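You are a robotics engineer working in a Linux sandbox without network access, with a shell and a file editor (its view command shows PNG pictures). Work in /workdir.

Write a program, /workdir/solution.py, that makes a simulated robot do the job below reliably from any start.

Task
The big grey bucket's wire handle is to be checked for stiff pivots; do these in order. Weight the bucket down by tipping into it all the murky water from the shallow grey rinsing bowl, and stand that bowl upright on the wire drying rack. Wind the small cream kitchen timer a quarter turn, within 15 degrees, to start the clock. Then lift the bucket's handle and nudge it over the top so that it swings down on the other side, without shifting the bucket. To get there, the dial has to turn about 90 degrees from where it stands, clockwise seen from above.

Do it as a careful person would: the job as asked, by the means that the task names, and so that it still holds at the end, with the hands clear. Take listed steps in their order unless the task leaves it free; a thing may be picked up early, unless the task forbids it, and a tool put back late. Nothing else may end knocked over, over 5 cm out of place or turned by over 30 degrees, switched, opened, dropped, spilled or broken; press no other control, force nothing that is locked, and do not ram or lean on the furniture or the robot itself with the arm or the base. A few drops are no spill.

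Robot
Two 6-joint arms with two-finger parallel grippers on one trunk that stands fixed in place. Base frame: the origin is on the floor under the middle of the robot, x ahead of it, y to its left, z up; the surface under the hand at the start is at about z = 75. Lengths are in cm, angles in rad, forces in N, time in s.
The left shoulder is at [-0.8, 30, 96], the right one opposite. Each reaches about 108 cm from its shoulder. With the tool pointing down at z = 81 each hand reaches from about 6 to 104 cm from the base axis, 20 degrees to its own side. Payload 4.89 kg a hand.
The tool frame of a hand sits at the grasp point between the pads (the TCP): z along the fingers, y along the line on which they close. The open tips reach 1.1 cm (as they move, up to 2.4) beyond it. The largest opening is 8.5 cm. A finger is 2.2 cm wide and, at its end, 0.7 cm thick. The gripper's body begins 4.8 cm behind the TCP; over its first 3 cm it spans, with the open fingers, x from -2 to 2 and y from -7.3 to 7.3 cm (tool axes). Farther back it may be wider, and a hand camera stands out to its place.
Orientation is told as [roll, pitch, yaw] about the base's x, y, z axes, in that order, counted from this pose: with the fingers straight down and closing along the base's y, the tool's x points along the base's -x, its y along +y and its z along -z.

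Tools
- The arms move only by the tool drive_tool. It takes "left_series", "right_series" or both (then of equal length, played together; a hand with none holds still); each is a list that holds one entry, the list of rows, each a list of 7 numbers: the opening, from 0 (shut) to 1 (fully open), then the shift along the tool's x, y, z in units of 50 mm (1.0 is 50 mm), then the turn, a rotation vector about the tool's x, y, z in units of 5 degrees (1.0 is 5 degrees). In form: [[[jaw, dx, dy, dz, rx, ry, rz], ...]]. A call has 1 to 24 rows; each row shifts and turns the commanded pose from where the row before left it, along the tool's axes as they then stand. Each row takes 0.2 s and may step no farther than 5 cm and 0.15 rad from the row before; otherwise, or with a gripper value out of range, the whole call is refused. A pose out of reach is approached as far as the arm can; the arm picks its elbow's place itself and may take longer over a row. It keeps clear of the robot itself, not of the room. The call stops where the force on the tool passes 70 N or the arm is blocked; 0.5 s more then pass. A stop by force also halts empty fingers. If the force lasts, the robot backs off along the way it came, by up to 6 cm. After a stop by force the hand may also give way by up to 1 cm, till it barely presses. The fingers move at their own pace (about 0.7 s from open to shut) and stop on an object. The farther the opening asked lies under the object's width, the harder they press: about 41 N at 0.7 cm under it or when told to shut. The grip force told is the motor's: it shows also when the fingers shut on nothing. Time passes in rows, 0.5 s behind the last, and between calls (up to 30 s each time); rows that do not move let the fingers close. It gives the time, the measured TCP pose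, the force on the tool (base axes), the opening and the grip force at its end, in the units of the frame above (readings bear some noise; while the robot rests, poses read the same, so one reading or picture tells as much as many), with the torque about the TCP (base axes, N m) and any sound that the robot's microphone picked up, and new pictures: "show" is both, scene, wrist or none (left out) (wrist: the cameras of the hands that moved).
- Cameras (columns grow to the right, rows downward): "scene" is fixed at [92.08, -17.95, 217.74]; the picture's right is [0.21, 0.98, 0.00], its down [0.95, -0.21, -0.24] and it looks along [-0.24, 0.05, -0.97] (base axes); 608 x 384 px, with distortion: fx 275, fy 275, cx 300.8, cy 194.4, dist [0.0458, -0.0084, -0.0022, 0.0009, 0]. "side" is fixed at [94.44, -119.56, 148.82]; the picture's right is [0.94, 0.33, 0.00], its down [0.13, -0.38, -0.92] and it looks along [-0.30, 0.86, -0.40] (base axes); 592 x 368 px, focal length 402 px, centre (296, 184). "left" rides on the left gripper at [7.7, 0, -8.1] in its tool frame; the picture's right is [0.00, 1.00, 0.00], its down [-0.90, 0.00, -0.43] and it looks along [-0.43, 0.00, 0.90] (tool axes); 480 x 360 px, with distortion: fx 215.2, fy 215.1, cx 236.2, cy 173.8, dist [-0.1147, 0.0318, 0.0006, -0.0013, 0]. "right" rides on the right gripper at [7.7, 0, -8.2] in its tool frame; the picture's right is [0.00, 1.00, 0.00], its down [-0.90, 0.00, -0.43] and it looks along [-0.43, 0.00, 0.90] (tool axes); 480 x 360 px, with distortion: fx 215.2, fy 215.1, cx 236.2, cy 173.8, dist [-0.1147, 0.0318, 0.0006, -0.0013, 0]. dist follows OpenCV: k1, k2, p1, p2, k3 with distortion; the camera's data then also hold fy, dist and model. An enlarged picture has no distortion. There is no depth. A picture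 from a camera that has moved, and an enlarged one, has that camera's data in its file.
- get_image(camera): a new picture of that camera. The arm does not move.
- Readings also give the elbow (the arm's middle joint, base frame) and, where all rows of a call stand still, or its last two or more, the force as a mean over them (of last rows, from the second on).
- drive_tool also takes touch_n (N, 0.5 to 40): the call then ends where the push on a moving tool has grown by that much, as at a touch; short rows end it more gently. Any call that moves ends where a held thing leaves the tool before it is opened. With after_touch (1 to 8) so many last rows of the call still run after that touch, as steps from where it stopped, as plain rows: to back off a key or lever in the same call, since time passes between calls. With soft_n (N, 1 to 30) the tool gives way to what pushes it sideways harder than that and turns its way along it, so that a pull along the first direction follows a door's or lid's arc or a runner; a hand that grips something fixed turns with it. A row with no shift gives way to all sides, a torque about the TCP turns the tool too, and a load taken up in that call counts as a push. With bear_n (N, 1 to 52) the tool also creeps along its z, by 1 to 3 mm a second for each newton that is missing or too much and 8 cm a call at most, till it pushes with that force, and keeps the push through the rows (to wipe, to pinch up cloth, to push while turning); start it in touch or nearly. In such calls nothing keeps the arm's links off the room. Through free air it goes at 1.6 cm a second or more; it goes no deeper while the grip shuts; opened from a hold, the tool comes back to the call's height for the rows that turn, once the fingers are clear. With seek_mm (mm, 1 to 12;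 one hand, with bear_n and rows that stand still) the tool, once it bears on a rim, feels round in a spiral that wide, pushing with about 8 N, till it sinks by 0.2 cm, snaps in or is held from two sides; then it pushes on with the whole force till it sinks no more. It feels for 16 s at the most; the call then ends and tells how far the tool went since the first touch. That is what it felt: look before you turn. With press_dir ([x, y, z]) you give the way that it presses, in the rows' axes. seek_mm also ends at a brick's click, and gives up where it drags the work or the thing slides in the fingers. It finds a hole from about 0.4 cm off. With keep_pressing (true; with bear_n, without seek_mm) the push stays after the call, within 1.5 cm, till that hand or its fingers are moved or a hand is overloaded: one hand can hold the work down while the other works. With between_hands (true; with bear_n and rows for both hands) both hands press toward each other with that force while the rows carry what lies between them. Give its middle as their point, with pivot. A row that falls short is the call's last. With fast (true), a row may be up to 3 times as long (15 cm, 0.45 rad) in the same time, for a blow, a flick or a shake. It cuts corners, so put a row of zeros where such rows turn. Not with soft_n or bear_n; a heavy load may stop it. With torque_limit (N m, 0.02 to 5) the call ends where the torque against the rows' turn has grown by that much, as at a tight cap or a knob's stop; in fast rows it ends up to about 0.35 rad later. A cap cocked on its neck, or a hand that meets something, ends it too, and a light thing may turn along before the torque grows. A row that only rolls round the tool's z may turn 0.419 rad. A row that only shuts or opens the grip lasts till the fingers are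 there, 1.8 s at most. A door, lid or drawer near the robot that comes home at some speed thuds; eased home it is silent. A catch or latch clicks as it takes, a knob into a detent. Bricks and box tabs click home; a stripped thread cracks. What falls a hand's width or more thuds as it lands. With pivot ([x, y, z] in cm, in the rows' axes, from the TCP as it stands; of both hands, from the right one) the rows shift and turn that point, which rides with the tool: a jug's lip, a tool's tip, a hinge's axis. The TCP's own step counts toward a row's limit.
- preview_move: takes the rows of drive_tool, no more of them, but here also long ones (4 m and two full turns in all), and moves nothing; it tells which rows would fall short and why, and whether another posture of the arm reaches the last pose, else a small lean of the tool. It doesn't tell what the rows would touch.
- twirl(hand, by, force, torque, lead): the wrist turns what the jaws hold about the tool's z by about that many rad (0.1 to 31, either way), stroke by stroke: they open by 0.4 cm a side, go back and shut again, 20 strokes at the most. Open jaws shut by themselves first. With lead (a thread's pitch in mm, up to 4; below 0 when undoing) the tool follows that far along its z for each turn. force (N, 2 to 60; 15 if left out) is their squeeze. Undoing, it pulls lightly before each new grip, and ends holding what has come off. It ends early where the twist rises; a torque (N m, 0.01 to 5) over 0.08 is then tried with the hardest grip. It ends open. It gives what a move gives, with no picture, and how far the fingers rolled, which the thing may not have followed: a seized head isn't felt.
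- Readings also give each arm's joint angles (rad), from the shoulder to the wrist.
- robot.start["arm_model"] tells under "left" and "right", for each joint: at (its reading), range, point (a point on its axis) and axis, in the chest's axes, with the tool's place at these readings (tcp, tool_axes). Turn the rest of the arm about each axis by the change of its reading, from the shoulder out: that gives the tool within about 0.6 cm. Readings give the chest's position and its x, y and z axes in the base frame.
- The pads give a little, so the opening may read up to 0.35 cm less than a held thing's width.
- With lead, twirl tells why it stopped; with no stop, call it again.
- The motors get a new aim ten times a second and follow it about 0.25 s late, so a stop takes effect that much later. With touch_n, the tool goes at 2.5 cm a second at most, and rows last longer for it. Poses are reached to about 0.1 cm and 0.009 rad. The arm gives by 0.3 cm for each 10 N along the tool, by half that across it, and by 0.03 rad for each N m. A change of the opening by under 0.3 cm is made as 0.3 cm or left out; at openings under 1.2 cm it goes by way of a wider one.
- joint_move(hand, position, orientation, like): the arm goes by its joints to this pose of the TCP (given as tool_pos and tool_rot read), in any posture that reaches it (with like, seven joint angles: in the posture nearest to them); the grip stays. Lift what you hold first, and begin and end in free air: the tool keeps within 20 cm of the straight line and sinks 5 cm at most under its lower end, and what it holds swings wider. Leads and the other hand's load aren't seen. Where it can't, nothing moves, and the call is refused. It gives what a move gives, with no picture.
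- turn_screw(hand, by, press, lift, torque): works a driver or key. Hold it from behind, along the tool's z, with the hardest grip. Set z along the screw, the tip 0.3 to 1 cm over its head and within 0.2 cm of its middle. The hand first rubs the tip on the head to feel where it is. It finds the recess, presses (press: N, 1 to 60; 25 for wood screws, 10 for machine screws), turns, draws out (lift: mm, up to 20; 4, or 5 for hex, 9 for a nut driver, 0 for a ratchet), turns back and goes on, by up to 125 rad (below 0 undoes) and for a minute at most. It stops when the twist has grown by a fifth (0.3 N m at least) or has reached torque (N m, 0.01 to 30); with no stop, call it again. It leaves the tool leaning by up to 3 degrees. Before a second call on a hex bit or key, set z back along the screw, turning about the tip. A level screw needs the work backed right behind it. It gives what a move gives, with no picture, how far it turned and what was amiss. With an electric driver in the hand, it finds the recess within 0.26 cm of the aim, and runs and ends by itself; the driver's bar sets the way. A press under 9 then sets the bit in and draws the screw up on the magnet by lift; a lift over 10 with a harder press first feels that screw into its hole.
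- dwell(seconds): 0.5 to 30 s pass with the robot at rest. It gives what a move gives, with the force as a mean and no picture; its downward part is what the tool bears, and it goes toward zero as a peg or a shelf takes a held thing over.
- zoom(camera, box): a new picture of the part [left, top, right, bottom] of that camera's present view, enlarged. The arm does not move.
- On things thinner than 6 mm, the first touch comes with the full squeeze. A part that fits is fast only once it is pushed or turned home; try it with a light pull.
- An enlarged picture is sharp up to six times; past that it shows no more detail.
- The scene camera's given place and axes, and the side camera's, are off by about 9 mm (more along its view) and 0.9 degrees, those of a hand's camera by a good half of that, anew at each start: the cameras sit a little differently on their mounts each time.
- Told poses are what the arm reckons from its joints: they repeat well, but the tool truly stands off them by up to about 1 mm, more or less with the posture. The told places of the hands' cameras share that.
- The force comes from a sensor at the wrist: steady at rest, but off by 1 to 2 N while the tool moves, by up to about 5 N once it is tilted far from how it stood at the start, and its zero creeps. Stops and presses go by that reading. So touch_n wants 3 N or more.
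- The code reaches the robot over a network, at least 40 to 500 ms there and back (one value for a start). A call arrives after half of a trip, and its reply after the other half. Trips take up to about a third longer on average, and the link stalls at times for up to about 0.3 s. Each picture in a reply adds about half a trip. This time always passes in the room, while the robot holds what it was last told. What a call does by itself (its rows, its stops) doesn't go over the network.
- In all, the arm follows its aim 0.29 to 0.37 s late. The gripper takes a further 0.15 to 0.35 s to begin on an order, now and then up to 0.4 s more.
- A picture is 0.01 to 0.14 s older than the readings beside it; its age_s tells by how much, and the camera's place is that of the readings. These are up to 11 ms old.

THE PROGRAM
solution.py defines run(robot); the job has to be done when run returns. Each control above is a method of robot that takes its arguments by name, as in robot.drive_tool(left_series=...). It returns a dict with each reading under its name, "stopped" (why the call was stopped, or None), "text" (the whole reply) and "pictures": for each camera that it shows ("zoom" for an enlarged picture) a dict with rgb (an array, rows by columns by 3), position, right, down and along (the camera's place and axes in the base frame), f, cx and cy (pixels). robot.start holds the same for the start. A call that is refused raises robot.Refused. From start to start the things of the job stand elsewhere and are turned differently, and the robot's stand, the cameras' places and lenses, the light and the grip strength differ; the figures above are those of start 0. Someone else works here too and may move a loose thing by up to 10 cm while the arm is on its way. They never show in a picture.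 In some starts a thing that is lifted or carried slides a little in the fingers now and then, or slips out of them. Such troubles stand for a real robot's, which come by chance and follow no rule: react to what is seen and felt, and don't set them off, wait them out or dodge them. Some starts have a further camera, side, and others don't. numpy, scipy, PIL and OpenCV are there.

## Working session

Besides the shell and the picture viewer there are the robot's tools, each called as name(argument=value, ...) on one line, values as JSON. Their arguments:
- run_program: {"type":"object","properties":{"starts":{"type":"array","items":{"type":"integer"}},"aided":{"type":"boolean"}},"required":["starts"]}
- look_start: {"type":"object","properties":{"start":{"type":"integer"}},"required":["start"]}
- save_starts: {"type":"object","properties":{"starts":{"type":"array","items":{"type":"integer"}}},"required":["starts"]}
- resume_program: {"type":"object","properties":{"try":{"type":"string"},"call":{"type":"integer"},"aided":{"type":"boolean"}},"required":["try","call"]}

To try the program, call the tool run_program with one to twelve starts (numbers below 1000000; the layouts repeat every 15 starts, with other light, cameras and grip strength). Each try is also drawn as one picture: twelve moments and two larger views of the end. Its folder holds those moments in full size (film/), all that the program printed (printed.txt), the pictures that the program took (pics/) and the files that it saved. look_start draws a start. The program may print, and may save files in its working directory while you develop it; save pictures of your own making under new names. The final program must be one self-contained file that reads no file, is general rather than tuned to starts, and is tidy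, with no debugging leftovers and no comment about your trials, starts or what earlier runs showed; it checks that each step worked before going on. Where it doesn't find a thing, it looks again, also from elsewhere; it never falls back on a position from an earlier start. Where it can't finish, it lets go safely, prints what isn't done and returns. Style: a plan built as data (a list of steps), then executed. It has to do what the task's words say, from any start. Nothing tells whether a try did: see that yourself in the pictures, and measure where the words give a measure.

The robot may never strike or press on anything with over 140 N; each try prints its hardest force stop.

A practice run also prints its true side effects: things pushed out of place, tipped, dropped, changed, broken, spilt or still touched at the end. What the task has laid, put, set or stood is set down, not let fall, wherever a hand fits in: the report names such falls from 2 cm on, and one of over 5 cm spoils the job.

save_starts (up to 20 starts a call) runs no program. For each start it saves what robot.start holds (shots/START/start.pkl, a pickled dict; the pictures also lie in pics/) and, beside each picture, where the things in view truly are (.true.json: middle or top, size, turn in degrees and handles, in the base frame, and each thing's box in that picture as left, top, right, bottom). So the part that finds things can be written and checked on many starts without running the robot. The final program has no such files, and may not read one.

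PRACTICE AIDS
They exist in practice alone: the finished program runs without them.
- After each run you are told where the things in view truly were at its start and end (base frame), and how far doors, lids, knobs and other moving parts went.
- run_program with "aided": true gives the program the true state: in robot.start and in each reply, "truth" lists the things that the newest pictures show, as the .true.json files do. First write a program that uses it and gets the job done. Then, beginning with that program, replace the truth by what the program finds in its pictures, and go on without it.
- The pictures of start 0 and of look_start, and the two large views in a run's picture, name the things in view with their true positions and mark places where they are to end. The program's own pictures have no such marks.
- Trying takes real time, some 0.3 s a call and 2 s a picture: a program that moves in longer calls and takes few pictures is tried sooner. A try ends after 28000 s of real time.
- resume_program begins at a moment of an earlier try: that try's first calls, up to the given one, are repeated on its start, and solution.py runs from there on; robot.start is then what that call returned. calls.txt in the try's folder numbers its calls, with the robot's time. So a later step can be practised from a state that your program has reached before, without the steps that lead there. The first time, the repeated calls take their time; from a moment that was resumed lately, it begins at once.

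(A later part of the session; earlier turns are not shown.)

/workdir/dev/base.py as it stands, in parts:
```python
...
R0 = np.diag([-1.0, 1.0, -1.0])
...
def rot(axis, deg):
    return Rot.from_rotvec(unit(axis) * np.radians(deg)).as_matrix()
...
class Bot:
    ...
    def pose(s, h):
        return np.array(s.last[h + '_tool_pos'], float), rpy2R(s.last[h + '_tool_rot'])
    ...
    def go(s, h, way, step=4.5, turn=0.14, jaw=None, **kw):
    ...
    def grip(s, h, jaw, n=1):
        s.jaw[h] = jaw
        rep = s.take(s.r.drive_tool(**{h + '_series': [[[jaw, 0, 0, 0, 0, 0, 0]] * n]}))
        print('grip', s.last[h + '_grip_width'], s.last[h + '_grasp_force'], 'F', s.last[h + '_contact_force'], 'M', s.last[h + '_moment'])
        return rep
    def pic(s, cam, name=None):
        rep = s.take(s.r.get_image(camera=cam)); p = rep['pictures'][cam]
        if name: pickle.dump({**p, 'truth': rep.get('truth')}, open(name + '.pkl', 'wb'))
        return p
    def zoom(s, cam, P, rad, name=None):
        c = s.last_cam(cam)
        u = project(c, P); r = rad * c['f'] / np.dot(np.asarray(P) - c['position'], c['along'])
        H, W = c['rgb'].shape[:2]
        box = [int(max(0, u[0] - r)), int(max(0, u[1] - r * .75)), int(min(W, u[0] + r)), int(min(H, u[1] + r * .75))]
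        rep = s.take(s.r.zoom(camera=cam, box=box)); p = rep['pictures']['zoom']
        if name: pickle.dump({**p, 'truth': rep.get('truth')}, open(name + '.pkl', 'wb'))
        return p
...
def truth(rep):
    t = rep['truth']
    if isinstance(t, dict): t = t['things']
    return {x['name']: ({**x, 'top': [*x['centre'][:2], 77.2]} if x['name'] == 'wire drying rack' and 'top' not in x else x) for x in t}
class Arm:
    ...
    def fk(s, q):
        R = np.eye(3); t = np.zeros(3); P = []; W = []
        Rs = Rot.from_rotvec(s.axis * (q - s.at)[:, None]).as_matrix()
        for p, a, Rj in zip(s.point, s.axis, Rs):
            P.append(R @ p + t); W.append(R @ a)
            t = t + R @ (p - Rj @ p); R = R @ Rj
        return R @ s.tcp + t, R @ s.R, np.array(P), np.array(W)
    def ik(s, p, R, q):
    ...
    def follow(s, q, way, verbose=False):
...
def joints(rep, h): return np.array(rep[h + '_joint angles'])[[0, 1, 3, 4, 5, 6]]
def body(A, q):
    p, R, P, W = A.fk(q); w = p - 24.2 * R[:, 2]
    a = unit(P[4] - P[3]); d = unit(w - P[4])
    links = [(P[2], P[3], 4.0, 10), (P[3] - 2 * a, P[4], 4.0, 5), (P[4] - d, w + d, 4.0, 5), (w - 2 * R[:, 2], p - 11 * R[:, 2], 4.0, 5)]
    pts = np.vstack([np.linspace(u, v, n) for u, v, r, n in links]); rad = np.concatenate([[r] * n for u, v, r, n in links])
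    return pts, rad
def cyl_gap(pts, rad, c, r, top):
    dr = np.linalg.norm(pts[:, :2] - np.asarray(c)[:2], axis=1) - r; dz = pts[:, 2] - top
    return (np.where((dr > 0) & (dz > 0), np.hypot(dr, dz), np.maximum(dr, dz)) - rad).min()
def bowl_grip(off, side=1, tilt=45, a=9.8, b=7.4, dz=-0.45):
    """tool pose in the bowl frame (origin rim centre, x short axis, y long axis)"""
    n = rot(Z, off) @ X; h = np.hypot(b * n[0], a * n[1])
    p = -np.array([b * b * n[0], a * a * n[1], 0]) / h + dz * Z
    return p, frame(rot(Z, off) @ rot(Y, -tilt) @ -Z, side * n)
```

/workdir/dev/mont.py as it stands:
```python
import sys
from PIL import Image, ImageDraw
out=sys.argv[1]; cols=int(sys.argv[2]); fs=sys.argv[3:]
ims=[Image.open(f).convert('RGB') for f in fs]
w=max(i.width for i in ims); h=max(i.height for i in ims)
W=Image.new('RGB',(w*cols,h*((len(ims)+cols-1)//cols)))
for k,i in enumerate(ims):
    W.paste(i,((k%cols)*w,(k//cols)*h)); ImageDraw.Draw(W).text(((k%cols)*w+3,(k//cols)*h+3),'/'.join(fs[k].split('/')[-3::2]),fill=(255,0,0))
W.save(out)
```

```bash
cd /workdir/runs; for s in 2 21; do echo == $s; grep '^@\|STOP' 007_start$s/printed.txt | head -18 | cut -c1-135; done; for s in 1 3 8 20; do echo == $s;  grep '^@\|STOP' 007_start$s/printed.txt | sed -n '4,8p;14,15p' | cut -c1-90; done
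```

```text
== 2
@ 5.2 start bowl [99.7, -17.0, 78.2] -50.0 0 hand [-61.36  11.21  48.43] 8.5 bk [47.0, 15.0] 0.0 dial [39.0, -46.4] 0.0 rack [38.0, -18
@ 14.9 pre bowl [99.7, -17.0, 78.2] -50.0 0 hand [-1.47 -0.65 15.19] 4.72 bk [47.0, 15.0] 0.0 dial [39.0, -46.4] 0.0 rack [38.0, -18.0]
@ 17.0 pre2 bowl [99.7, -17.0, 78.2] -50.0 0 hand [-1.33 -3.47 10.85] 4.72 bk [47.0, 15.0] 0.0 dial [39.0, -46.4] 0.0 rack [38.0, -18.0
@ 21.5 grip bowl [99.8, -16.9, 78.2] -50.0 0 hand [-1.36 -3.59  7.29] 1.44 bk [47.0, 15.0] 0.0 dial [39.0, -46.4] 0.0 rack [38.0, -18.0
@ 24.8 lift bowl [99.8, -17.0, 81.4] -51.0 1 hand [-1.3  -3.57  7.23] 1.44 bk [47.0, 15.0] 0.0 dial [39.0, -46.4] 0.0 rack [38.0, -18.0
@ 29.0 up bowl [91.7, -16.9, 100.3] -50.0 1 hand [-1.37 -3.56  7.3 ] 1.44 bk [47.0, 15.0] 0.0 dial [39.0, -46.4] 0.0 rack [38.0, -18.0]
@ 33.6 carry bowl [72.0, -4.9, 108.0] -86.0 0 hand [-1.34 -3.54  7.24] 1.44 bk [47.0, 15.0] 0.0 dial [39.0, -46.4] 0.0 rack [38.0, -18.
@ 38.5 over bowl [41.2, 19.2, 106.8] -125.0 0 hand [-1.37 -3.52  7.23] 1.44 bk [47.0, 15.0] 0.0 dial [39.0, -46.4] 0.0 rack [38.0, -18.
@ 40.0 pour 30 bowl [41.2, 19.1, 106.8] -125.0 0 hand [-1.29 -3.53  7.25] 1.44 bk [47.0, 15.0] 0.0 dial [39.0, -46.4] 0.0 rack [38.0, -
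@ 41.5 pour 50 bowl [41.2, 19.1, 106.8] -125.0 0 hand [-1.29 -3.53  7.25] 1.44 bk [47.0, 15.0] 0.0 dial [39.0, -46.4] 0.0 rack [38.0, -
@ 43.1 pour 70 bowl [41.2, 19.1, 106.8] -125.0 0 hand [-1.29 -3.53  7.25] 1.44 bk [47.0, 15.0] 0.0 dial [39.0, -46.4] 0.0 rack [38.0, -
@ 44.6 pour 90 bowl [41.2, 19.1, 106.8] -125.0 0 hand [-1.29 -3.53  7.25] 1.44 bk [47.0, 15.0] 0.0 dial [39.0, -46.4] 0.0 rack [38.0, -
@ 46.2 pour 110 bowl [41.2, 19.2, 106.8] -125.0 0 hand [-1.36 -3.52  7.2 ] 1.44 bk [47.0, 15.0] 0.0 dial [39.0, -46.4] 0.0 rack [38.0, 
@ 54.3 back bowl [41.3, 19.0, 105.3] -124.0 40 hand [-1.31 -3.53  7.34] 1.44 bk [48.1, 14.7] 0.0 dial [39.0, -46.4] 0.0 rack [38.0, -18
@ 63.9 above rack bowl [37.7, -18.3, 83.6] 89.0 1 hand [-1.28 -3.52  7.33] 1.44 bk [50.8, 12.1] 10.0 dial [39.0, -46.4] 0.0 rack [38.0,
STOP stopped in row 10 (right hand): the force on the tool changed by as much as was asked; the commanded pose now lies on the row's li
@ 68.6 down bowl [37.9, -17.9, 80.5] 89.0 0 hand [-1.28 -3.57  7.26] 1.44 bk [50.8, 12.1] 10.0 dial [39.0, -46.4] 0.0 rack [38.0, -18.0
@ 74.2 released bowl [37.9, -17.9, 80.4] 89.0 0 hand [-1.25  4.97 21.79] 4.69 bk [50.8, 12.1] 10.0 dial [39.0, -46.4] 0.0 rack [38.0, -
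== 21
@ 4.8 start bowl [99.7, -22.0, 78.2] -50.0 0 hand [-58.39   1.47  48.44] 8.52 bk [43.7, 9.9] 6.0 dial [40.9, -54.1] 0.0 rack [38.0, -23
@ 13.1 pre bowl [99.7, -22.0, 78.2] -50.0 0 hand [-1.27 -0.64 15.03] 4.72 bk [43.7, 9.9] 6.0 dial [40.9, -54.1] 0.0 rack [38.0, -23.0] 
@ 14.7 pre2 bowl [99.7, -22.0, 78.2] -50.0 0 hand [-1.45 -3.39 10.89] 4.72 bk [43.7, 9.9] 6.0 dial [40.9, -54.1] 0.0 rack [38.0, -23.0]
@ 18.8 grip bowl [99.8, -22.0, 78.2] -51.0 0 hand [-1.27 -3.54  7.27] 1.44 bk [43.7, 9.9] 6.0 dial [40.9, -54.1] 0.0 rack [38.0, -23.0]
@ 21.1 lift bowl [99.9, -21.9, 81.3] -51.0 1 hand [-1.28 -3.6   7.38] 1.44 bk [43.7, 9.9] 6.0 dial [40.9, -54.1] 0.0 rack [38.0, -23.0]
STOP stopped in row 7 (right hand): the held thing left the tool; the commanded pose is now the measured one
@ 23.3 up bowl [96.4, -25.2, 78.2] -57.0 0 hand [ 0.73  6.45 13.58] 0.0 bk [43.7, 9.9] 6.0 dial [40.9, -54.1] 0.0 rack [38.0, -23.0] 93
@ 27.9 carry bowl [96.4, -25.2, 78.2] -57.0 0 hand [26.03  6.17 39.58] 0.0 bk [43.7, 9.9] 6.0 dial [40.9, -54.1] 0.0 rack [38.0, -23.0]
@ 32.6 over bowl [96.4, -25.2, 78.2] -57.0 0 hand [ 16.03 -32.44  76.77] 0.0 bk [43.7, 9.9] 6.0 dial [40.9, -54.1] 0.0 rack [38.0, -23.
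@ 35.6 pour 30 bowl [96.4, -25.2, 78.2] -57.0 0 hand [ 17.01 -63.83  53.99] 0.0 bk [43.7, 9.9] 6.0 dial [40.9, -54.1] 0.0 rack [38.0, -
@ 38.6 pour 50 bowl [96.4, -25.2, 78.2] -57.0 0 hand [ 15.  -75.7  31.1] 0.0 bk [43.7, 9.9] 6.0 dial [40.9, -54.1] 0.0 rack [38.0, -23.
@ 41.6 pour 70 bowl [96.4, -25.2, 78.2] -57.0 0 hand [ 11.32 -78.7    6.1 ] 0.0 bk [43.7, 9.9] 6.0 dial [40.9, -54.1] 0.0 rack [38.0, -
@ 44.6 pour 90 bowl [96.4, -25.2, 78.2] -57.0 0 hand [  5.77 -73.88 -16.01] 0.0 bk [43.7, 9.9] 6.0 dial [40.9, -54.1] 0.0 rack [38.0, -
@ 47.7 pour 110 bowl [96.4, -25.2, 78.2] -57.0 0 hand [  0.19 -61.13 -35.88] 0.0 bk [43.7, 9.9] 6.0 dial [40.9, -54.1] 0.0 rack [38.0, 
@ 56.7 back bowl [96.4, -25.2, 78.2] -57.0 0 hand [ 15.45 -32.55  76.87] 0.0 bk [43.7, 9.9] 6.0 dial [40.9, -54.1] 0.0 rack [38.0, -23.
@ 65.8 above rack bowl [96.4, -25.2, 78.2] -57.0 0 hand [-18.71  40.02 -27.97] 0.0 bk [43.7, 9.9] 6.0 dial [40.9, -54.1] 0.0 rack [38.0
@ 70.9 down bowl [96.4, -25.2, 78.2] -57.0 0 hand [-18.57  37.02 -31.24] 0.0 bk [43.7, 9.9] 6.0 dial [40.9, -54.1] 0.0 rack [38.0, -23.
@ 76.3 released bowl [96.4, -25.2, 78.2] -57.0 0 hand [-18.57  45.38 -16.97] 4.72 bk [43.7, 9.9] 6.0 dial [40.9, -54.1] 0.0 rack [38.0,
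== 1
@ 17.7 grip bowl [104.8, -22.0, 78.2] -51.0 0 hand [-1.24 -3.49  7.33] 1.44 bk [47.7, 8.9]
@ 19.8 lift bowl [104.8, -22.1, 81.3] -51.0 0 hand [-1.29 -3.45  7.22] 1.44 bk [47.7, 8.9]
@ 23.4 up bowl [96.8, -22.1, 100.3] -51.0 0 hand [-1.23 -3.48  7.29] 1.44 bk [47.7, 8.9] 1
@ 27.5 carry bowl [72.1, -5.0, 107.8] -86.0 0 hand [-1.28 -3.49  7.34] 1.44 bk [47.7, 8.9]
@ 31.9 over bowl [40.8, 13.8, 106.6] -126.0 0 hand [-1.27 -3.4   7.37] 1.44 bk [47.7, 8.9]
@ 55.0 back bowl [40.8, 13.7, 106.7] -126.0 0 hand [-1.3  -3.57  7.36] 1.44 bk [47.7, 8.9]
@ 63.6 above rack bowl [43.2, -23.0, 84.2] 89.0 0 hand [-1.28 -3.46  7.35] 1.44 bk [47.7, 
== 3
@ 21.2 grip bowl [99.8, -22.0, 78.2] -51.0 0 hand [-1.31 -3.53  7.24] 1.44 bk [47.0, 10.0]
@ 23.7 lift bowl [99.8, -22.0, 81.3] -51.0 1 hand [-1.27 -3.58  7.24] 1.44 bk [47.0, 10.0]
@ 27.8 up bowl [91.8, -22.1, 100.4] -51.0 0 hand [-1.29 -3.53  7.21] 1.44 bk [47.0, 10.0] 
@ 32.4 carry bowl [72.0, -5.0, 107.9] -86.0 1 hand [-1.26 -3.47  7.22] 1.44 bk [47.0, 10.0
@ 37.3 over bowl [40.1, 14.8, 106.8] -126.0 0 hand [-1.29 -3.51  7.24] 1.44 bk [47.0, 10.0
@ 63.5 back bowl [39.9, 14.7, 106.8] -126.0 1 hand [-1.19 -3.53  7.27] 1.44 bk [47.0, 10.0
@ 72.8 above rack bowl [38.1, -23.1, 84.3] 89.0 1 hand [-1.32 -3.58  7.21] 1.44 bk [47.0, 
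== 8
@ 20.8 grip bowl [99.8, -22.0, 78.2] -51.0 0 hand [-1.28 -3.56  7.28] 1.44 bk [45.0, 6.3] 
@ 24.3 lift bowl [99.8, -22.0, 81.4] -51.0 1 hand [-1.29 -3.57  7.27] 1.44 bk [45.0, 6.3] 
@ 28.6 up bowl [91.8, -22.1, 100.3] -51.0 1 hand [-1.19 -3.54  7.28] 1.44 bk [45.0, 6.3] -
@ 33.1 carry bowl [72.1, -5.0, 107.7] -86.0 1 hand [-1.28 -3.49  7.33] 1.44 bk [45.0, 6.3]
@ 38.1 over bowl [38.1, 11.2, 106.5] -126.0 0 hand [-1.19 -3.36  7.37] 1.44 bk [45.0, 6.3]
@ 65.6 back bowl [37.9, 11.0, 106.7] -126.0 1 hand [-1.13 -3.4   7.28] 1.44 bk [45.0, 6.3]
@ 74.8 above rack bowl [37.7, -22.8, 84.1] 89.0 1 hand [-1.07 -3.6   7.37] 1.44 bk [45.0, 
== 20
@ 19.9 grip bowl [99.8, -22.0, 78.2] -50.0 0 hand [-1.27 -3.51  7.34] 1.44 bk [47.0, 10.0]
@ 22.3 lift bowl [99.8, -21.9, 81.1] -51.0 1 hand [-1.32 -3.49  7.38] 1.44 bk [47.0, 10.0]
@ 26.4 up bowl [91.7, -22.1, 100.2] -51.0 1 hand [-1.35 -3.41  7.35] 1.44 bk [47.0, 10.0] 
@ 30.9 carry bowl [72.1, -4.9, 107.9] -86.0 1 hand [-1.37 -3.48  7.26] 1.44 bk [47.0, 10.0
@ 35.7 over bowl [40.1, 14.8, 106.1] -126.0 2 hand [-1.26 -3.18  7.66] 1.41 bk [47.0, 10.0
@ 61.4 back bowl [40.0, 14.6, 106.2] -126.0 2 hand [-1.16 -3.21  7.71] 1.41 bk [47.0, 10.0
@ 70.5 above rack bowl [37.9, -22.8, 83.1] 89.0 4 hand [-1.15 -2.86  8.04] 1.41 bk [47.0, 
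```

```bash
cd /workdir/runs; grep -A4 'carry bowl' 007_start2/printed.txt | cut -c1-200; grep -B1 -A1 'pour 30' 007_start2/printed.txt | cut -c1-200; grep -A2 'lift bowl' 007_start21/printed.txt | cut -c1-200; grep '^@' 007_start20/printed.txt | sed -n '7,17p' | cut -c1-90;  grep '^@' 007_start3/printed.txt | sed -n '7,14p' | cut -c1-90; for s in 1 2 3 8 20 21; do grep -B1 '^@.* \(pre2\|lift\) ' 007_start$s/printed.txt | grep -o 'F \[[^]]*\]' | tr '\n' ' '; grep -m1 '^grip' 007_start$s/printed.txt; done; cd 007_start21/pics; ls *right.png | head -8 | tr '\n' ' '; python3 /workdir/dev/mont.py /workdir/pics/a.png 2 $(ls *right.png | sed -n '5,6p') $(ls *scene.png | tail -1) ../../007_start2/film/04*
```

```text
@ 33.6 carry bowl [72.0, -4.9, 108.0] -86.0 0 hand [-1.34 -3.54  7.24] 1.44 bk [47.0, 15.0] 0.0 dial [39.0, -46.4] 0.0 rack [38.0, -18.0] 93.0
right t 38.5 at [ 33.57  20.39 109.44] err [ 1.13 -0.8  -0.01] rot [-0.24  0.17  0.99] F [1.1, -0.3, -3.0] M [0.11, 0.46, 0.02] w 1.44
@ 38.5 over bowl [41.2, 19.2, 106.8] -125.0 0 hand [-1.37 -3.52  7.23] 1.44 bk [47.0, 15.0] 0.0 dial [39.0, -46.4] 0.0 rack [38.0, -18.0] 93.0
right t 40.0 at [ 33.58  20.38 109.45] err [-0.38  0.25 -5.34] rot [-17.23 -24.56   1.04] F [1.0, -0.4, -3.1] M [0.12, 0.44, 0.03] w 1.44
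@ 40.0 pour 30 bowl [41.2, 19.1, 106.8] -125.0 0 hand [-1.29 -3.53  7.25] 1.44 bk [47.0, 15.0] 0.0 dial [39.0, -46.4] 0.0 rack [38.0, -18.0] 93.0
right t 40.0 at [ 33.58  20.38 109.45] err [-0.38  0.25 -5.34] rot [-17.23 -24.56   1.04] F [1.0, -0.4, -3.1] M [0.12, 0.44, 0.03] w 1.44
@ 40.0 pour 30 bowl [41.2, 19.1, 106.8] -125.0 0 hand [-1.29 -3.53  7.25] 1.44 bk [47.0, 15.0] 0.0 dial [39.0, -46.4] 0.0 rack [38.0, -18.0] 93.0
right t 41.5 at [ 33.58  20.38 109.45] err [-3.11  2.16 -7.28] rot [-28.55 -41.04   1.06] F [1.1, -0.2, -2.9] M [0.09, 0.45, 0.0] w 1.44
@ 21.1 lift bowl [99.9, -21.9, 81.3] -51.0 1 hand [-1.28 -3.6   7.38] 1.44 bk [43.7, 9.9] 6.0 dial [40.9, -54.1] 0.0 rack [38.0, -23.0] 93.0
STOP stopped in row 7 (right hand): the held thing left the tool; the commanded pose is now the measured one
right t 23.3 at [ 92.92 -28.95  92.35] err [  4.46   0.04 -10.6 ] rot [ 0.08 -0.05  0.3 ] F [0.0, 1.5, -1.1] M [-0.01, -0.01, -0.16] w 0.0
@ 30.9 carry bowl [72.1, -4.9, 107.9] -86.0 1 hand [-1.37 -3.48  7.26] 1.44 bk [47.0, 10.0
@ 35.7 over bowl [40.1, 14.8, 106.1] -126.0 2 hand [-1.26 -3.18  7.66] 1.41 bk [47.0, 10.0
@ 39.0 pour 30 bowl [39.5, 15.2, 108.6] -126.0 32 hand [-1.3  -3.15  7.66] 1.41 bk [47.0, 
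@ 42.2 pour 50 bowl [40.3, 14.6, 109.2] -125.0 52 hand [-1.24 -3.14  7.75] 1.41 bk [47.0, 
@ 45.5 pour 70 bowl [41.8, 13.6, 110.0] -125.0 72 hand [-1.26 -3.19  7.74] 1.41 bk [47.0, 
@ 48.7 pour 90 bowl [44.0, 12.0, 111.9] -124.0 92 hand [-1.24 -3.1   7.63] 1.41 bk [47.0, 
@ 52.0 pour 110 bowl [46.5, 10.2, 112.7] -124.0 112 hand [-1.28 -3.18  7.72] 1.41 bk [47.0
@ 61.4 back bowl [40.0, 14.6, 106.2] -126.0 2 hand [-1.16 -3.21  7.71] 1.41 bk [47.0, 10.0
@ 70.5 above rack bowl [37.9, -22.8, 83.1] 89.0 4 hand [-1.15 -2.86  8.04] 1.41 bk [47.0, 
@ 74.1 down bowl [37.8, -22.9, 80.7] 89.0 4 hand [-1.16 -2.92  8.05] 1.41 bk [47.0, 10.0] 
@ 79.5 released bowl [38.1, -22.8, 80.4] 89.0 0 hand [-1.12  5.93 22.47] 4.67 bk [47.0, 10
@ 32.4 carry bowl [72.0, -5.0, 107.9] -86.0 1 hand [-1.26 -3.47  7.22] 1.44 bk [47.0, 10.0
@ 37.3 over bowl [40.1, 14.8, 106.8] -126.0 0 hand [-1.29 -3.51  7.24] 1.44 bk [47.0, 10.0
@ 40.6 pour 30 bowl [39.7, 15.0, 109.0] -126.0 29 hand [-1.18 -3.5   7.28] 1.44 bk [47.0, 
@ 44.0 pour 50 bowl [40.6, 14.4, 109.7] -126.0 49 hand [-1.29 -3.53  7.22] 1.44 bk [47.0, 
@ 47.3 pour 70 bowl [42.2, 13.2, 110.4] -126.0 69 hand [-1.23 -3.51  7.22] 1.44 bk [47.0, 
@ 50.6 pour 90 bowl [44.5, 11.6, 111.9] -125.0 89 hand [-1.25 -3.55  7.22] 1.44 bk [47.0, 
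@ 54.0 pour 110 bowl [47.0, 9.9, 112.5] -125.0 109 hand [-1.3  -3.56  7.2 ] 1.44 bk [47.0,
@ 63.5 back bowl [39.9, 14.7, 106.8] -126.0 1 hand [-1.19 -3.53  7.27] 1.44 bk [47.0, 10.0
F [-0.9, 0.5, 1.1] F [-0.1, 1.0, -4.2] grip 1.44 22.0 F [-1.2, 0.0, -0.4] M [-0.04, -0.26, -0.05]
F [0.8, -0.5, 0.7] F [0.5, 0.1, -3.3] grip 1.44 34.7 F [-0.4, 0.1, 0.5] M [-0.19, 0.05, 0.1]
F [-0.9, 1.4, 1.8] F [-1.6, 0.6, -3.3] grip 1.44 30.5 F [-1.4, 0.8, 1.3] M [-0.31, 0.02, -0.14]
F [0.0, 1.4, -0.8] F [-0.3, 0.9, -4.7] grip 1.44 39.8 F [-0.1, 1.4, -0.6] M [-0.09, -0.1, -0.01]
F [-1.1, 1.3, -0.2] F [-1.1, 1.7, -4.6] grip 1.44 23.4 F [-1.9, 1.6, -0.4] M [-0.16, -0.22, -0.09]
F [0.3, 1.4, 0.0] F [0.7, 1.3, -4.5] grip 1.44 38.8 F [-0.5, 1.7, -0.4] M [-0.24, 0.06, -0.1]
000_right.png 006_right.png 008_right.png 012_right.png 014_right.png 017_right.png 019_right.png 022_right.png 
```

View /workdir/pics/a.png

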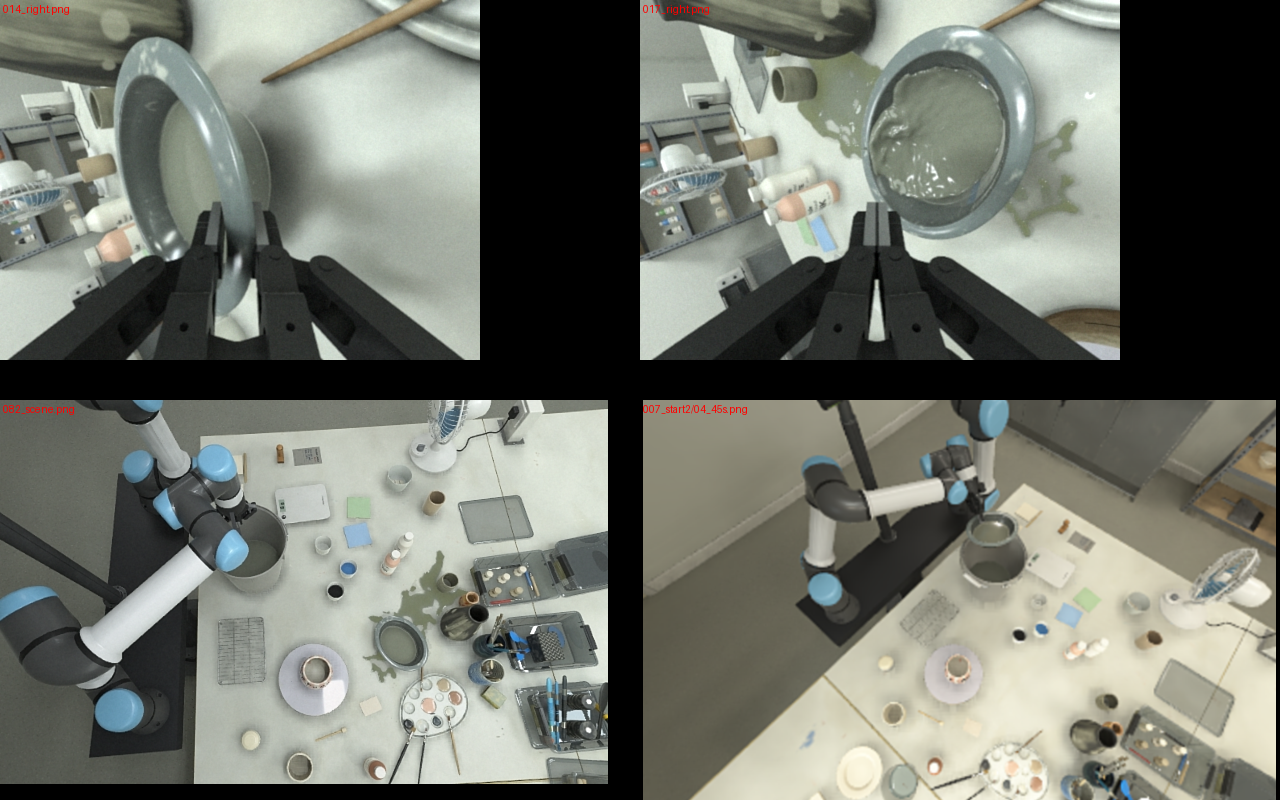

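```bash
cd /workdir/dev && cat > e5.py <<'E'
def run(robot):
    b = Bot(robot); T = truth(robot.start)
    first = True
    for tilt, depth in ((40, 0.7), (35, 1.2), (30, 1.6), (25, 2.0), (35, 2.2)):
        t = T['grey rinsing bowl']; c = np.array(t['centre']); c[2] = 81.4
        H = rot(Z, (t['yaw'] + 90 + 90) % 180 - 90)
        g, G = bowl_grip(15, -1, tilt); R = H @ G; z = R[:, 2]; p = c + H @ g + depth * z
        print('=== tilt', tilt, depth)
        if first: b.go('right', [(np.array([55, -30, 120.]), rot(Z, -20) @ R0), (np.array([80, -30, 112.]), R)], jaw=0.55)
        first = False
        b.go('right', [(p - 6 * z + 3 * Z, R), (p - 5 * z, R)], jaw=0.55)
        b.go('right', [(p, R)], step=1, touch_n=4)
        b.grip('right', 0)
        b.pic('right'); print('##', truth(b.last)['grey rinsing bowl'])
        p, R = b.pose('right')
        b.go('right', [(p + 3 * Z, R)], step=0.7)
        b.zoom('side', p + 3 * Z, 9); print('##', truth(b.last)['grey rinsing bowl'])
        b.zoom('right', p + 3 * Z - R[:, 2], 4.5)
        b.go('right', [(p, R)], step=0.7)
        b.grip('right', 0.55)
        b.go('right', [(p - 5 * z, R), (p - 6 * z + 3 * Z, R)], step=2)
        b.pic('side'); T = truth(b.last)
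    print(' ' * 1500)
E
cat base.py e5.py > ../solution.py
```

```text
(no output)
```

run_program(starts=[3], aided=true)

```text
start 3: the program ran to its end; ended at 93 s after 62 calls; force stops 0; side effects: none; picture: runs/008_start3/film.png
truly, at the start (base frame, cm): grey rinsing bowl middle [99.7, -22.0, 78.2], turned -50.0 degrees; slop bucket middle [47.0, 10.0, 88.2], turned 0.0 degrees; wire drying rack top [38.0, -23.0, 77.2], turned -90.0 degrees; dial middle [36.5, -57.1, 79.8], turned to 0.0 degrees (shut 0.0, open 355.0); slop bucket handle middle [47.0, -3.3, 98.8], turned to 93.0 degrees (shut 93.0, open -93.0)
truly, at the end (base frame, cm): grey rinsing bowl middle [100.6, -21.5, 78.2], turned -55.0 degrees; slop bucket middle [47.0, 10.0, 88.2], turned 0.0 degrees; wire drying rack top [38.0, -23.0, 77.2], turned -90.0 degrees; dial middle [36.5, -57.1, 79.8], turned to 0.0 degrees (shut 0.0, open 355.0); slop bucket handle middle [47.0, -3.3, 98.8], turned to 93.0 degrees (shut 93.0, open -93.0); wooden round brush middle [103.8, -35.3, 76.1], turned -105.0 degrees; small test tile middle [83.6, -46.1, 75.2], turned -72.0 degrees; paint palette middle [105.8, -47.0, 75.6], turned -90.0 degrees; tall smoky vase middle [118.5, -19.7, 85.8], turned -90.0 degrees; wide glaze brush middle [121.5, -36.4, 85.5], turned 175.0 degrees; thick grey brush middle [121.6, -38.2, 85.7], turned -171.0 degrees; pale wooden modelling tool middle [122.8, -39.8, 85.4], turned -151.0 degrees; pale blue brush middle [125.2, -28.7, 85.5], turned -133.0 degrees; leopard spotted pot middle [64.7, -33.7, 84.5], turned -90.0 degrees; ribbed blue pot middle [124.5, -37.3, 80.2], turned -90.0 degrees; beige modelling tool middle [127.1, -28.5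, 83.8], turned 162.0 degrees
truly, parts that move: dial turns from 0 (shut) to 355 (open) degrees: 0 at the start, 0 to 0 on the way, 0 at the end; slop bucket handle turns from 93 (shut) to -93 (open) degrees: 93 at the start, 93 to 93 on the way, 93 at the end; lilac turntable turns from 0 (shut) to 360 (open) degrees: -0 at the start, -0 to -0 on the way, -0 at the end
1] F [-1.1, -0.1, 1.3] M [-0.06, -0.02, -0.08] w 4.68
right t 79.6 at [ 97.42 -27.47  79.24] err [0.04 0.05 0.09] rot [ 0.11 -0.16 -0.19] F [-1.5, -0.1, 1.6] M [-0.07, -0.05, -0.09] w 4.63
grip 1.27 28.6 F [-0.5, 0.4, 2.0] M [-0.4, 0.21, -0.09]
## {'name': 'grey rinsing bowl', 'centre': [100.6, -21.5, 78.7], 'size': [21.8, 17.0, 6.4], 'yaw': -55.0, 'tilt': 4, 'foot_top_z': [74.9, 82.5]}
right t 85.4 at [ 97.36 -27.52  82.2 ] err [-0.04 -0.01 -0.03] rot [ 0.37 -0.36  0.  ] F [-0.8, 0.1, -2.8] M [-0.29, 0.13, -0.1] w 1.27
## {'name': 'grey rinsing bowl', 'centre': [100.6, -21.5, 81.7], 'size': [21.8, 17.0, 6.4], 'yaw': -55.0, 'tilt': 4, 'foot_top_z': [77.8, 85.7]}
right t 88.6 at [ 97.35 -27.54  79.25] err [-0.05 -0.03  0.02] rot [-0.02 -0.21  0.  ] F [-0.8, -0.4, -2.1] M [-0.28, 0.17, -0.04] w 1.27
grip 4.68 0.0 F [-0.6, 0.4, 0.3] M [-0.06, -0.02, -0.09]
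right t 92.1 at [ 95.37 -30.2   87.16] err [0.09 0.02 0.02] rot [-0.08  0.36 -0.  ] F [-0.7, 0.4, 0.4] M [-0.05, -0.02, -0.1] w 4.68
```

```bash
cd /workdir/runs/008_start3; grep '===\|##\|^grip [012]\|STOP' printed.txt | sed "s/'name': 'grey rinsing bowl', //; s/'size': [^]]*], //" | cut -c1-140; cd pics; python3 /workdir/dev/mont.py /workdir/pics/a.png 3 $(ls *zoom.png | sed -n '2~2p') $(ls *zoom.png | sed -n '9p')
```

```text
=== tilt 40 0.7
grip 1.48 31.0 F [-0.4, -0.5, 0.8] M [-0.12, -0.13, 0.01]
## {'centre': [99.8, -22.0, 78.2], 'yaw': -50.0, 'tilt': 0, 'foot_top_z': [75.0, 81.4]}
## {'centre': [99.8, -21.9, 81.2], 'yaw': -50.0, 'tilt': 0, 'foot_top_z': [77.9, 84.5]}
=== tilt 35 1.2
grip 1.6 26.0 F [-0.5, -0.2, 0.9] M [-0.27, 0.14, -0.05]
## {'centre': [99.9, -21.8, 78.8], 'yaw': -51.0, 'tilt': 4, 'foot_top_z': [74.9, 82.7]}
## {'centre': [99.9, -21.8, 81.7], 'yaw': -51.0, 'tilt': 4, 'foot_top_z': [77.8, 85.7]}
=== tilt 30 1.6
grip 1.48 26.4 F [-1.3, 0.4, 0.3] M [-0.28, 0.01, -0.11]
## {'centre': [100.1, -21.7, 78.5], 'yaw': -52.0, 'tilt': 2, 'foot_top_z': [75.0, 82.1]}
## {'centre': [100.1, -21.8, 81.5], 'yaw': -52.0, 'tilt': 2, 'foot_top_z': [77.9, 85.2]}
=== tilt 25 2.0
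grip 1.4 27.1 F [-1.4, -0.2, 1.1] M [-0.33, 0.08, -0.06]
## {'centre': [100.3, -21.8, 78.3], 'yaw': -53.0, 'tilt': 1, 'foot_top_z': [74.9, 81.6]}
## {'centre': [100.3, -21.8, 81.2], 'yaw': -53.0, 'tilt': 0, 'foot_top_z': [78.0, 84.5]}
=== tilt 35 2.2
grip 1.27 28.6 F [-0.5, 0.4, 2.0] M [-0.4, 0.21, -0.09]
## {'centre': [100.6, -21.5, 78.7], 'yaw': -55.0, 'tilt': 4, 'foot_top_z': [74.9, 82.5]}
## {'centre': [100.6, -21.5, 81.7], 'yaw': -55.0, 'tilt': 4, 'foot_top_z': [77.8, 85.7]}
```

View /workdir/pics/a.png

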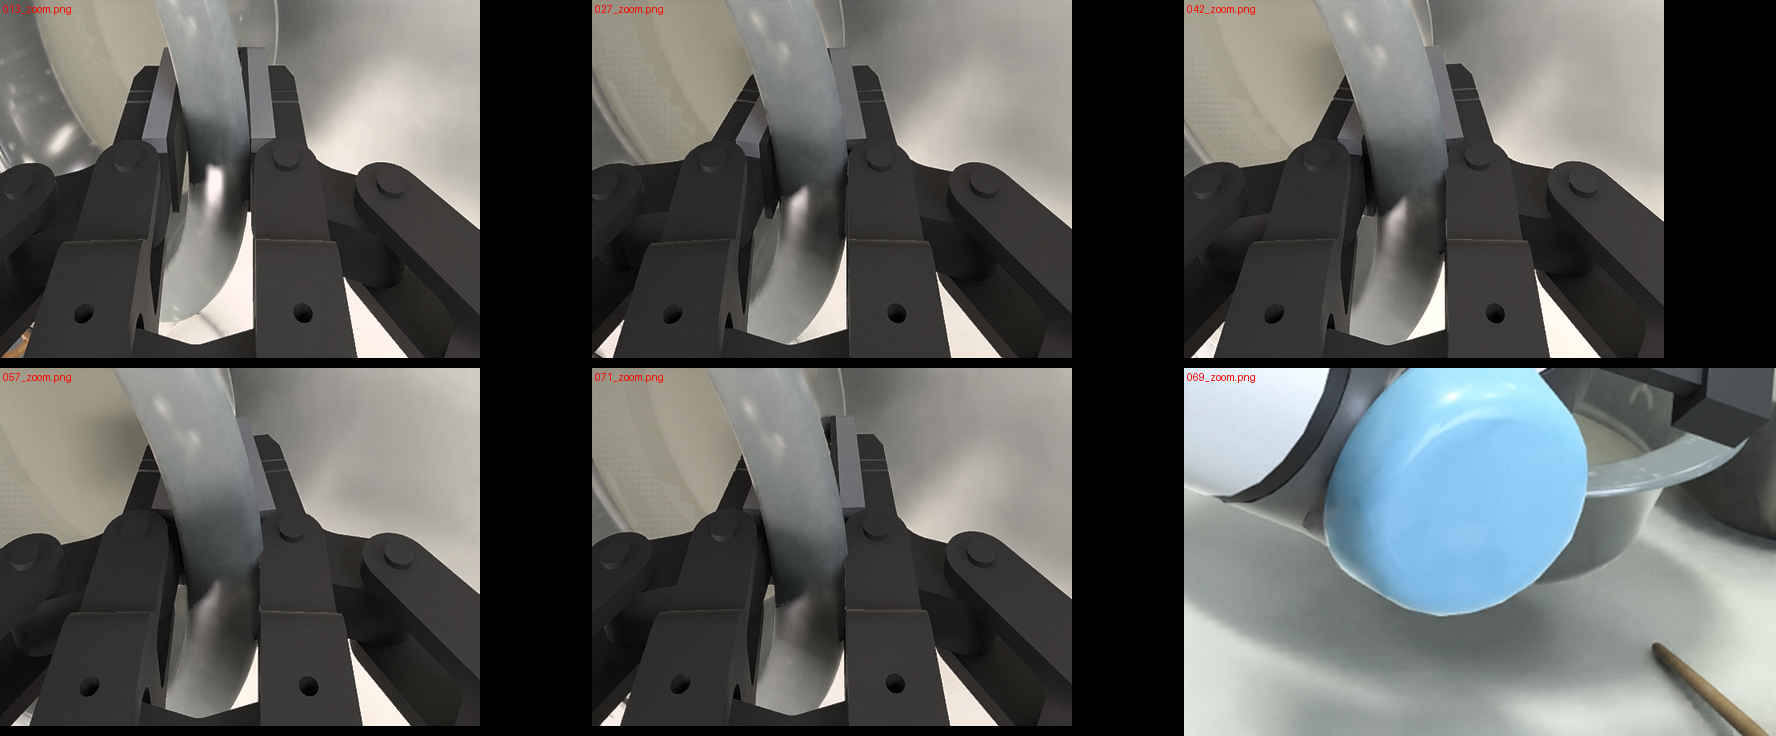

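```bash
cd /workdir/dev && cat > k5.py <<'E'
from base import *
st=pickle.load(open('/workdir/shots/0/start.pkl','rb'))
A=Arm(st,'right'); q0=joints(st,'right')
def grip(off,side,tilt=25):
    g,G=bowl_grip(off,side,tilt); return g+2.1*G[:,2],G
for tilt in (25,28):
  for off in (-15,0,10,20):
    g,G=grip(off,-1,tilt); H=rot(Z,40); p=np.array([104.7,-17,81.4])+H@g; R=H@G
    q=A.follow(q0,[(np.array([75,-30,115.]),R),(p,R)]); q,ok=A.ik(p,R,q)
    pts,rad=body(A,q); q2,ok2=A.ik(p+8*Z,R,q)
    print(tilt,off,ok,ok2,np.degrees(q).round(),'low %.1f pot %.1f bottle %.1f'%((pts[:20,2]-4).min(),cyl_gap(pts,rad,np.array([69.7,-28.7,0]),5.8,89.7),cyl_gap(pts,rad,np.array([86.2,-60.2,0]),2.7,90.1)))
g,G=grip(0,-1)
def tool(c,H): return np.array(c)+H@g, H@G
def pour(bk,h,phi,t):
    d=rot(Z,phi)@X; ax=np.cross(Z,d); H=rot(Z,h)@rot(ax,t)
    L=np.array([8.5**2*d[0],10.9**2*d[1],0])/np.hypot(8.5*d[0],10.9*d[1]); low=min(0,(H@(-3.2*d-6.4*Z))[2])
    return tool(np.array([bk[0],bk[1],103.5-low])-H@L,H)
for phi in (0,-45,45,90,-90):
 for h in range(-80,121,20):
  res=[]
  for bk in ((52,15),(44,6)):
   q=A.follow(q0,[tool([80,-20,105],rot(Z,40))])
   q=A.follow(q,[pour(bk,h,phi,0)]); Q=[]; OK=True; W=[]
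   for t in range(0,106,15):
    p,R=pour(bk,h,phi,t); q,ok=A.ik(p,R,q); OK&=ok; Q.append(np.degrees(q)); W.append(A.fk(q)[2][4])
    if not ok: break
   Q=np.array(Q); W=np.array(W)
   res.append((OK,'elb %.0f q5 %.0f-%.0f q4 %.0f-%.0f q6 %.0f-%.0f w2 %s'%(Q[:,2].min(),Q[:,4].min(),Q[:,4].max(),Q[:,3].min(),Q[:,3].max(),Q[:,5].min(),Q[:,5].max(),W[0].round())))
  if all(r[0] for r in res): print(phi,h,res[0][1],'|',res[1][1])
E
python3 k5.py
```

```text
25 -15 True True [   4.   66.   48.  138.   81. -109.] low 92.6 pot 4.3 bottle 17.1
25 0 True True [   1.   69.   41.  130.   74. -127.] low 93.3 pot 5.7 bottle 13.0
25 10 True True [  -1.   74.   31.  121.   71. -138.] low 93.9 pot 7.9 bottle 11.0
25 20 True False [  -3.   83.   10.  105.   68. -150.] low 94.7 pot 10.0 bottle 9.8
28 -15 True True [   4.   66.   51.  143.   80. -109.] low 91.6 pot 3.0 bottle 16.7
28 0 True True [   0.   69.   44.  134.   72. -126.] low 92.3 pot 4.5 bottle 12.3
28 10 True True [  -2.   73.   34.  125.   68. -138.] low 93.0 pot 7.0 bottle 10.0
28 20 True True [  -3.   80.   17.  111.   65. -150.] low 93.9 pot 10.1 bottle 8.7
0 -40 elb 16 q5 30-115 q4 2-82 q6 -72-11 w2 [ 28.  23. 130.] | elb 59 q5 34-114 q4 18-91 q6 -75-13 w2 [ 20.  13. 130.]
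-45 -40 elb 9 q5 36-115 q4 67-215 q6 5-43 w2 [ 35.  27. 130.] | elb 59 q5 29-115 q4 88-220 q6 5-41 w2 [ 27.  18. 130.]
-45 -20 elb 49 q5 12-114 q4 95-201 q6 -15-32 w2 [ 29.  22. 129.] | elb 76 q5 5-115 q4 104-183 q6 -16-8 w2 [ 21.  13. 129.]
-45 0 elb 64 q5 10-111 q4 24-114 q6 -115--34 w2 [ 25.  15. 127.] | elb 85 q5 16-112 q4 23-118 q6 -122--31 w2 [ 17.   6. 127.]
-45 20 elb 27 q5 27-104 q4 -4-126 q6 -127--56 w2 [ 23.   8. 126.] | elb 64 q5 33-105 q4 11-129 q6 -128--55 w2 [ 15.  -1. 126.]
-90 -20 elb 41 q5 91-114 q4 93-247 q6 -16-6 w2 [ 34.  23. 128.] | elb 72 q5 90-114 q4 104-257 q6 -15-6 w2 [ 27.  14. 128.]
-90 0 elb 62 q5 60-111 q4 111-250 q6 -36-14 w2 [ 30.  18. 127.] | elb 85 q5 55-111 q4 118-262 q6 -35-16 w2 [ 22.   9. 127.]
-90 20 elb 78 q5 31-104 q4 124-256 q6 -57-29 w2 [ 27.  12. 126.] | elb 98 q5 24-105 q4 128-272 q6 -56-38 w2 [ 19.   3. 126.]
```

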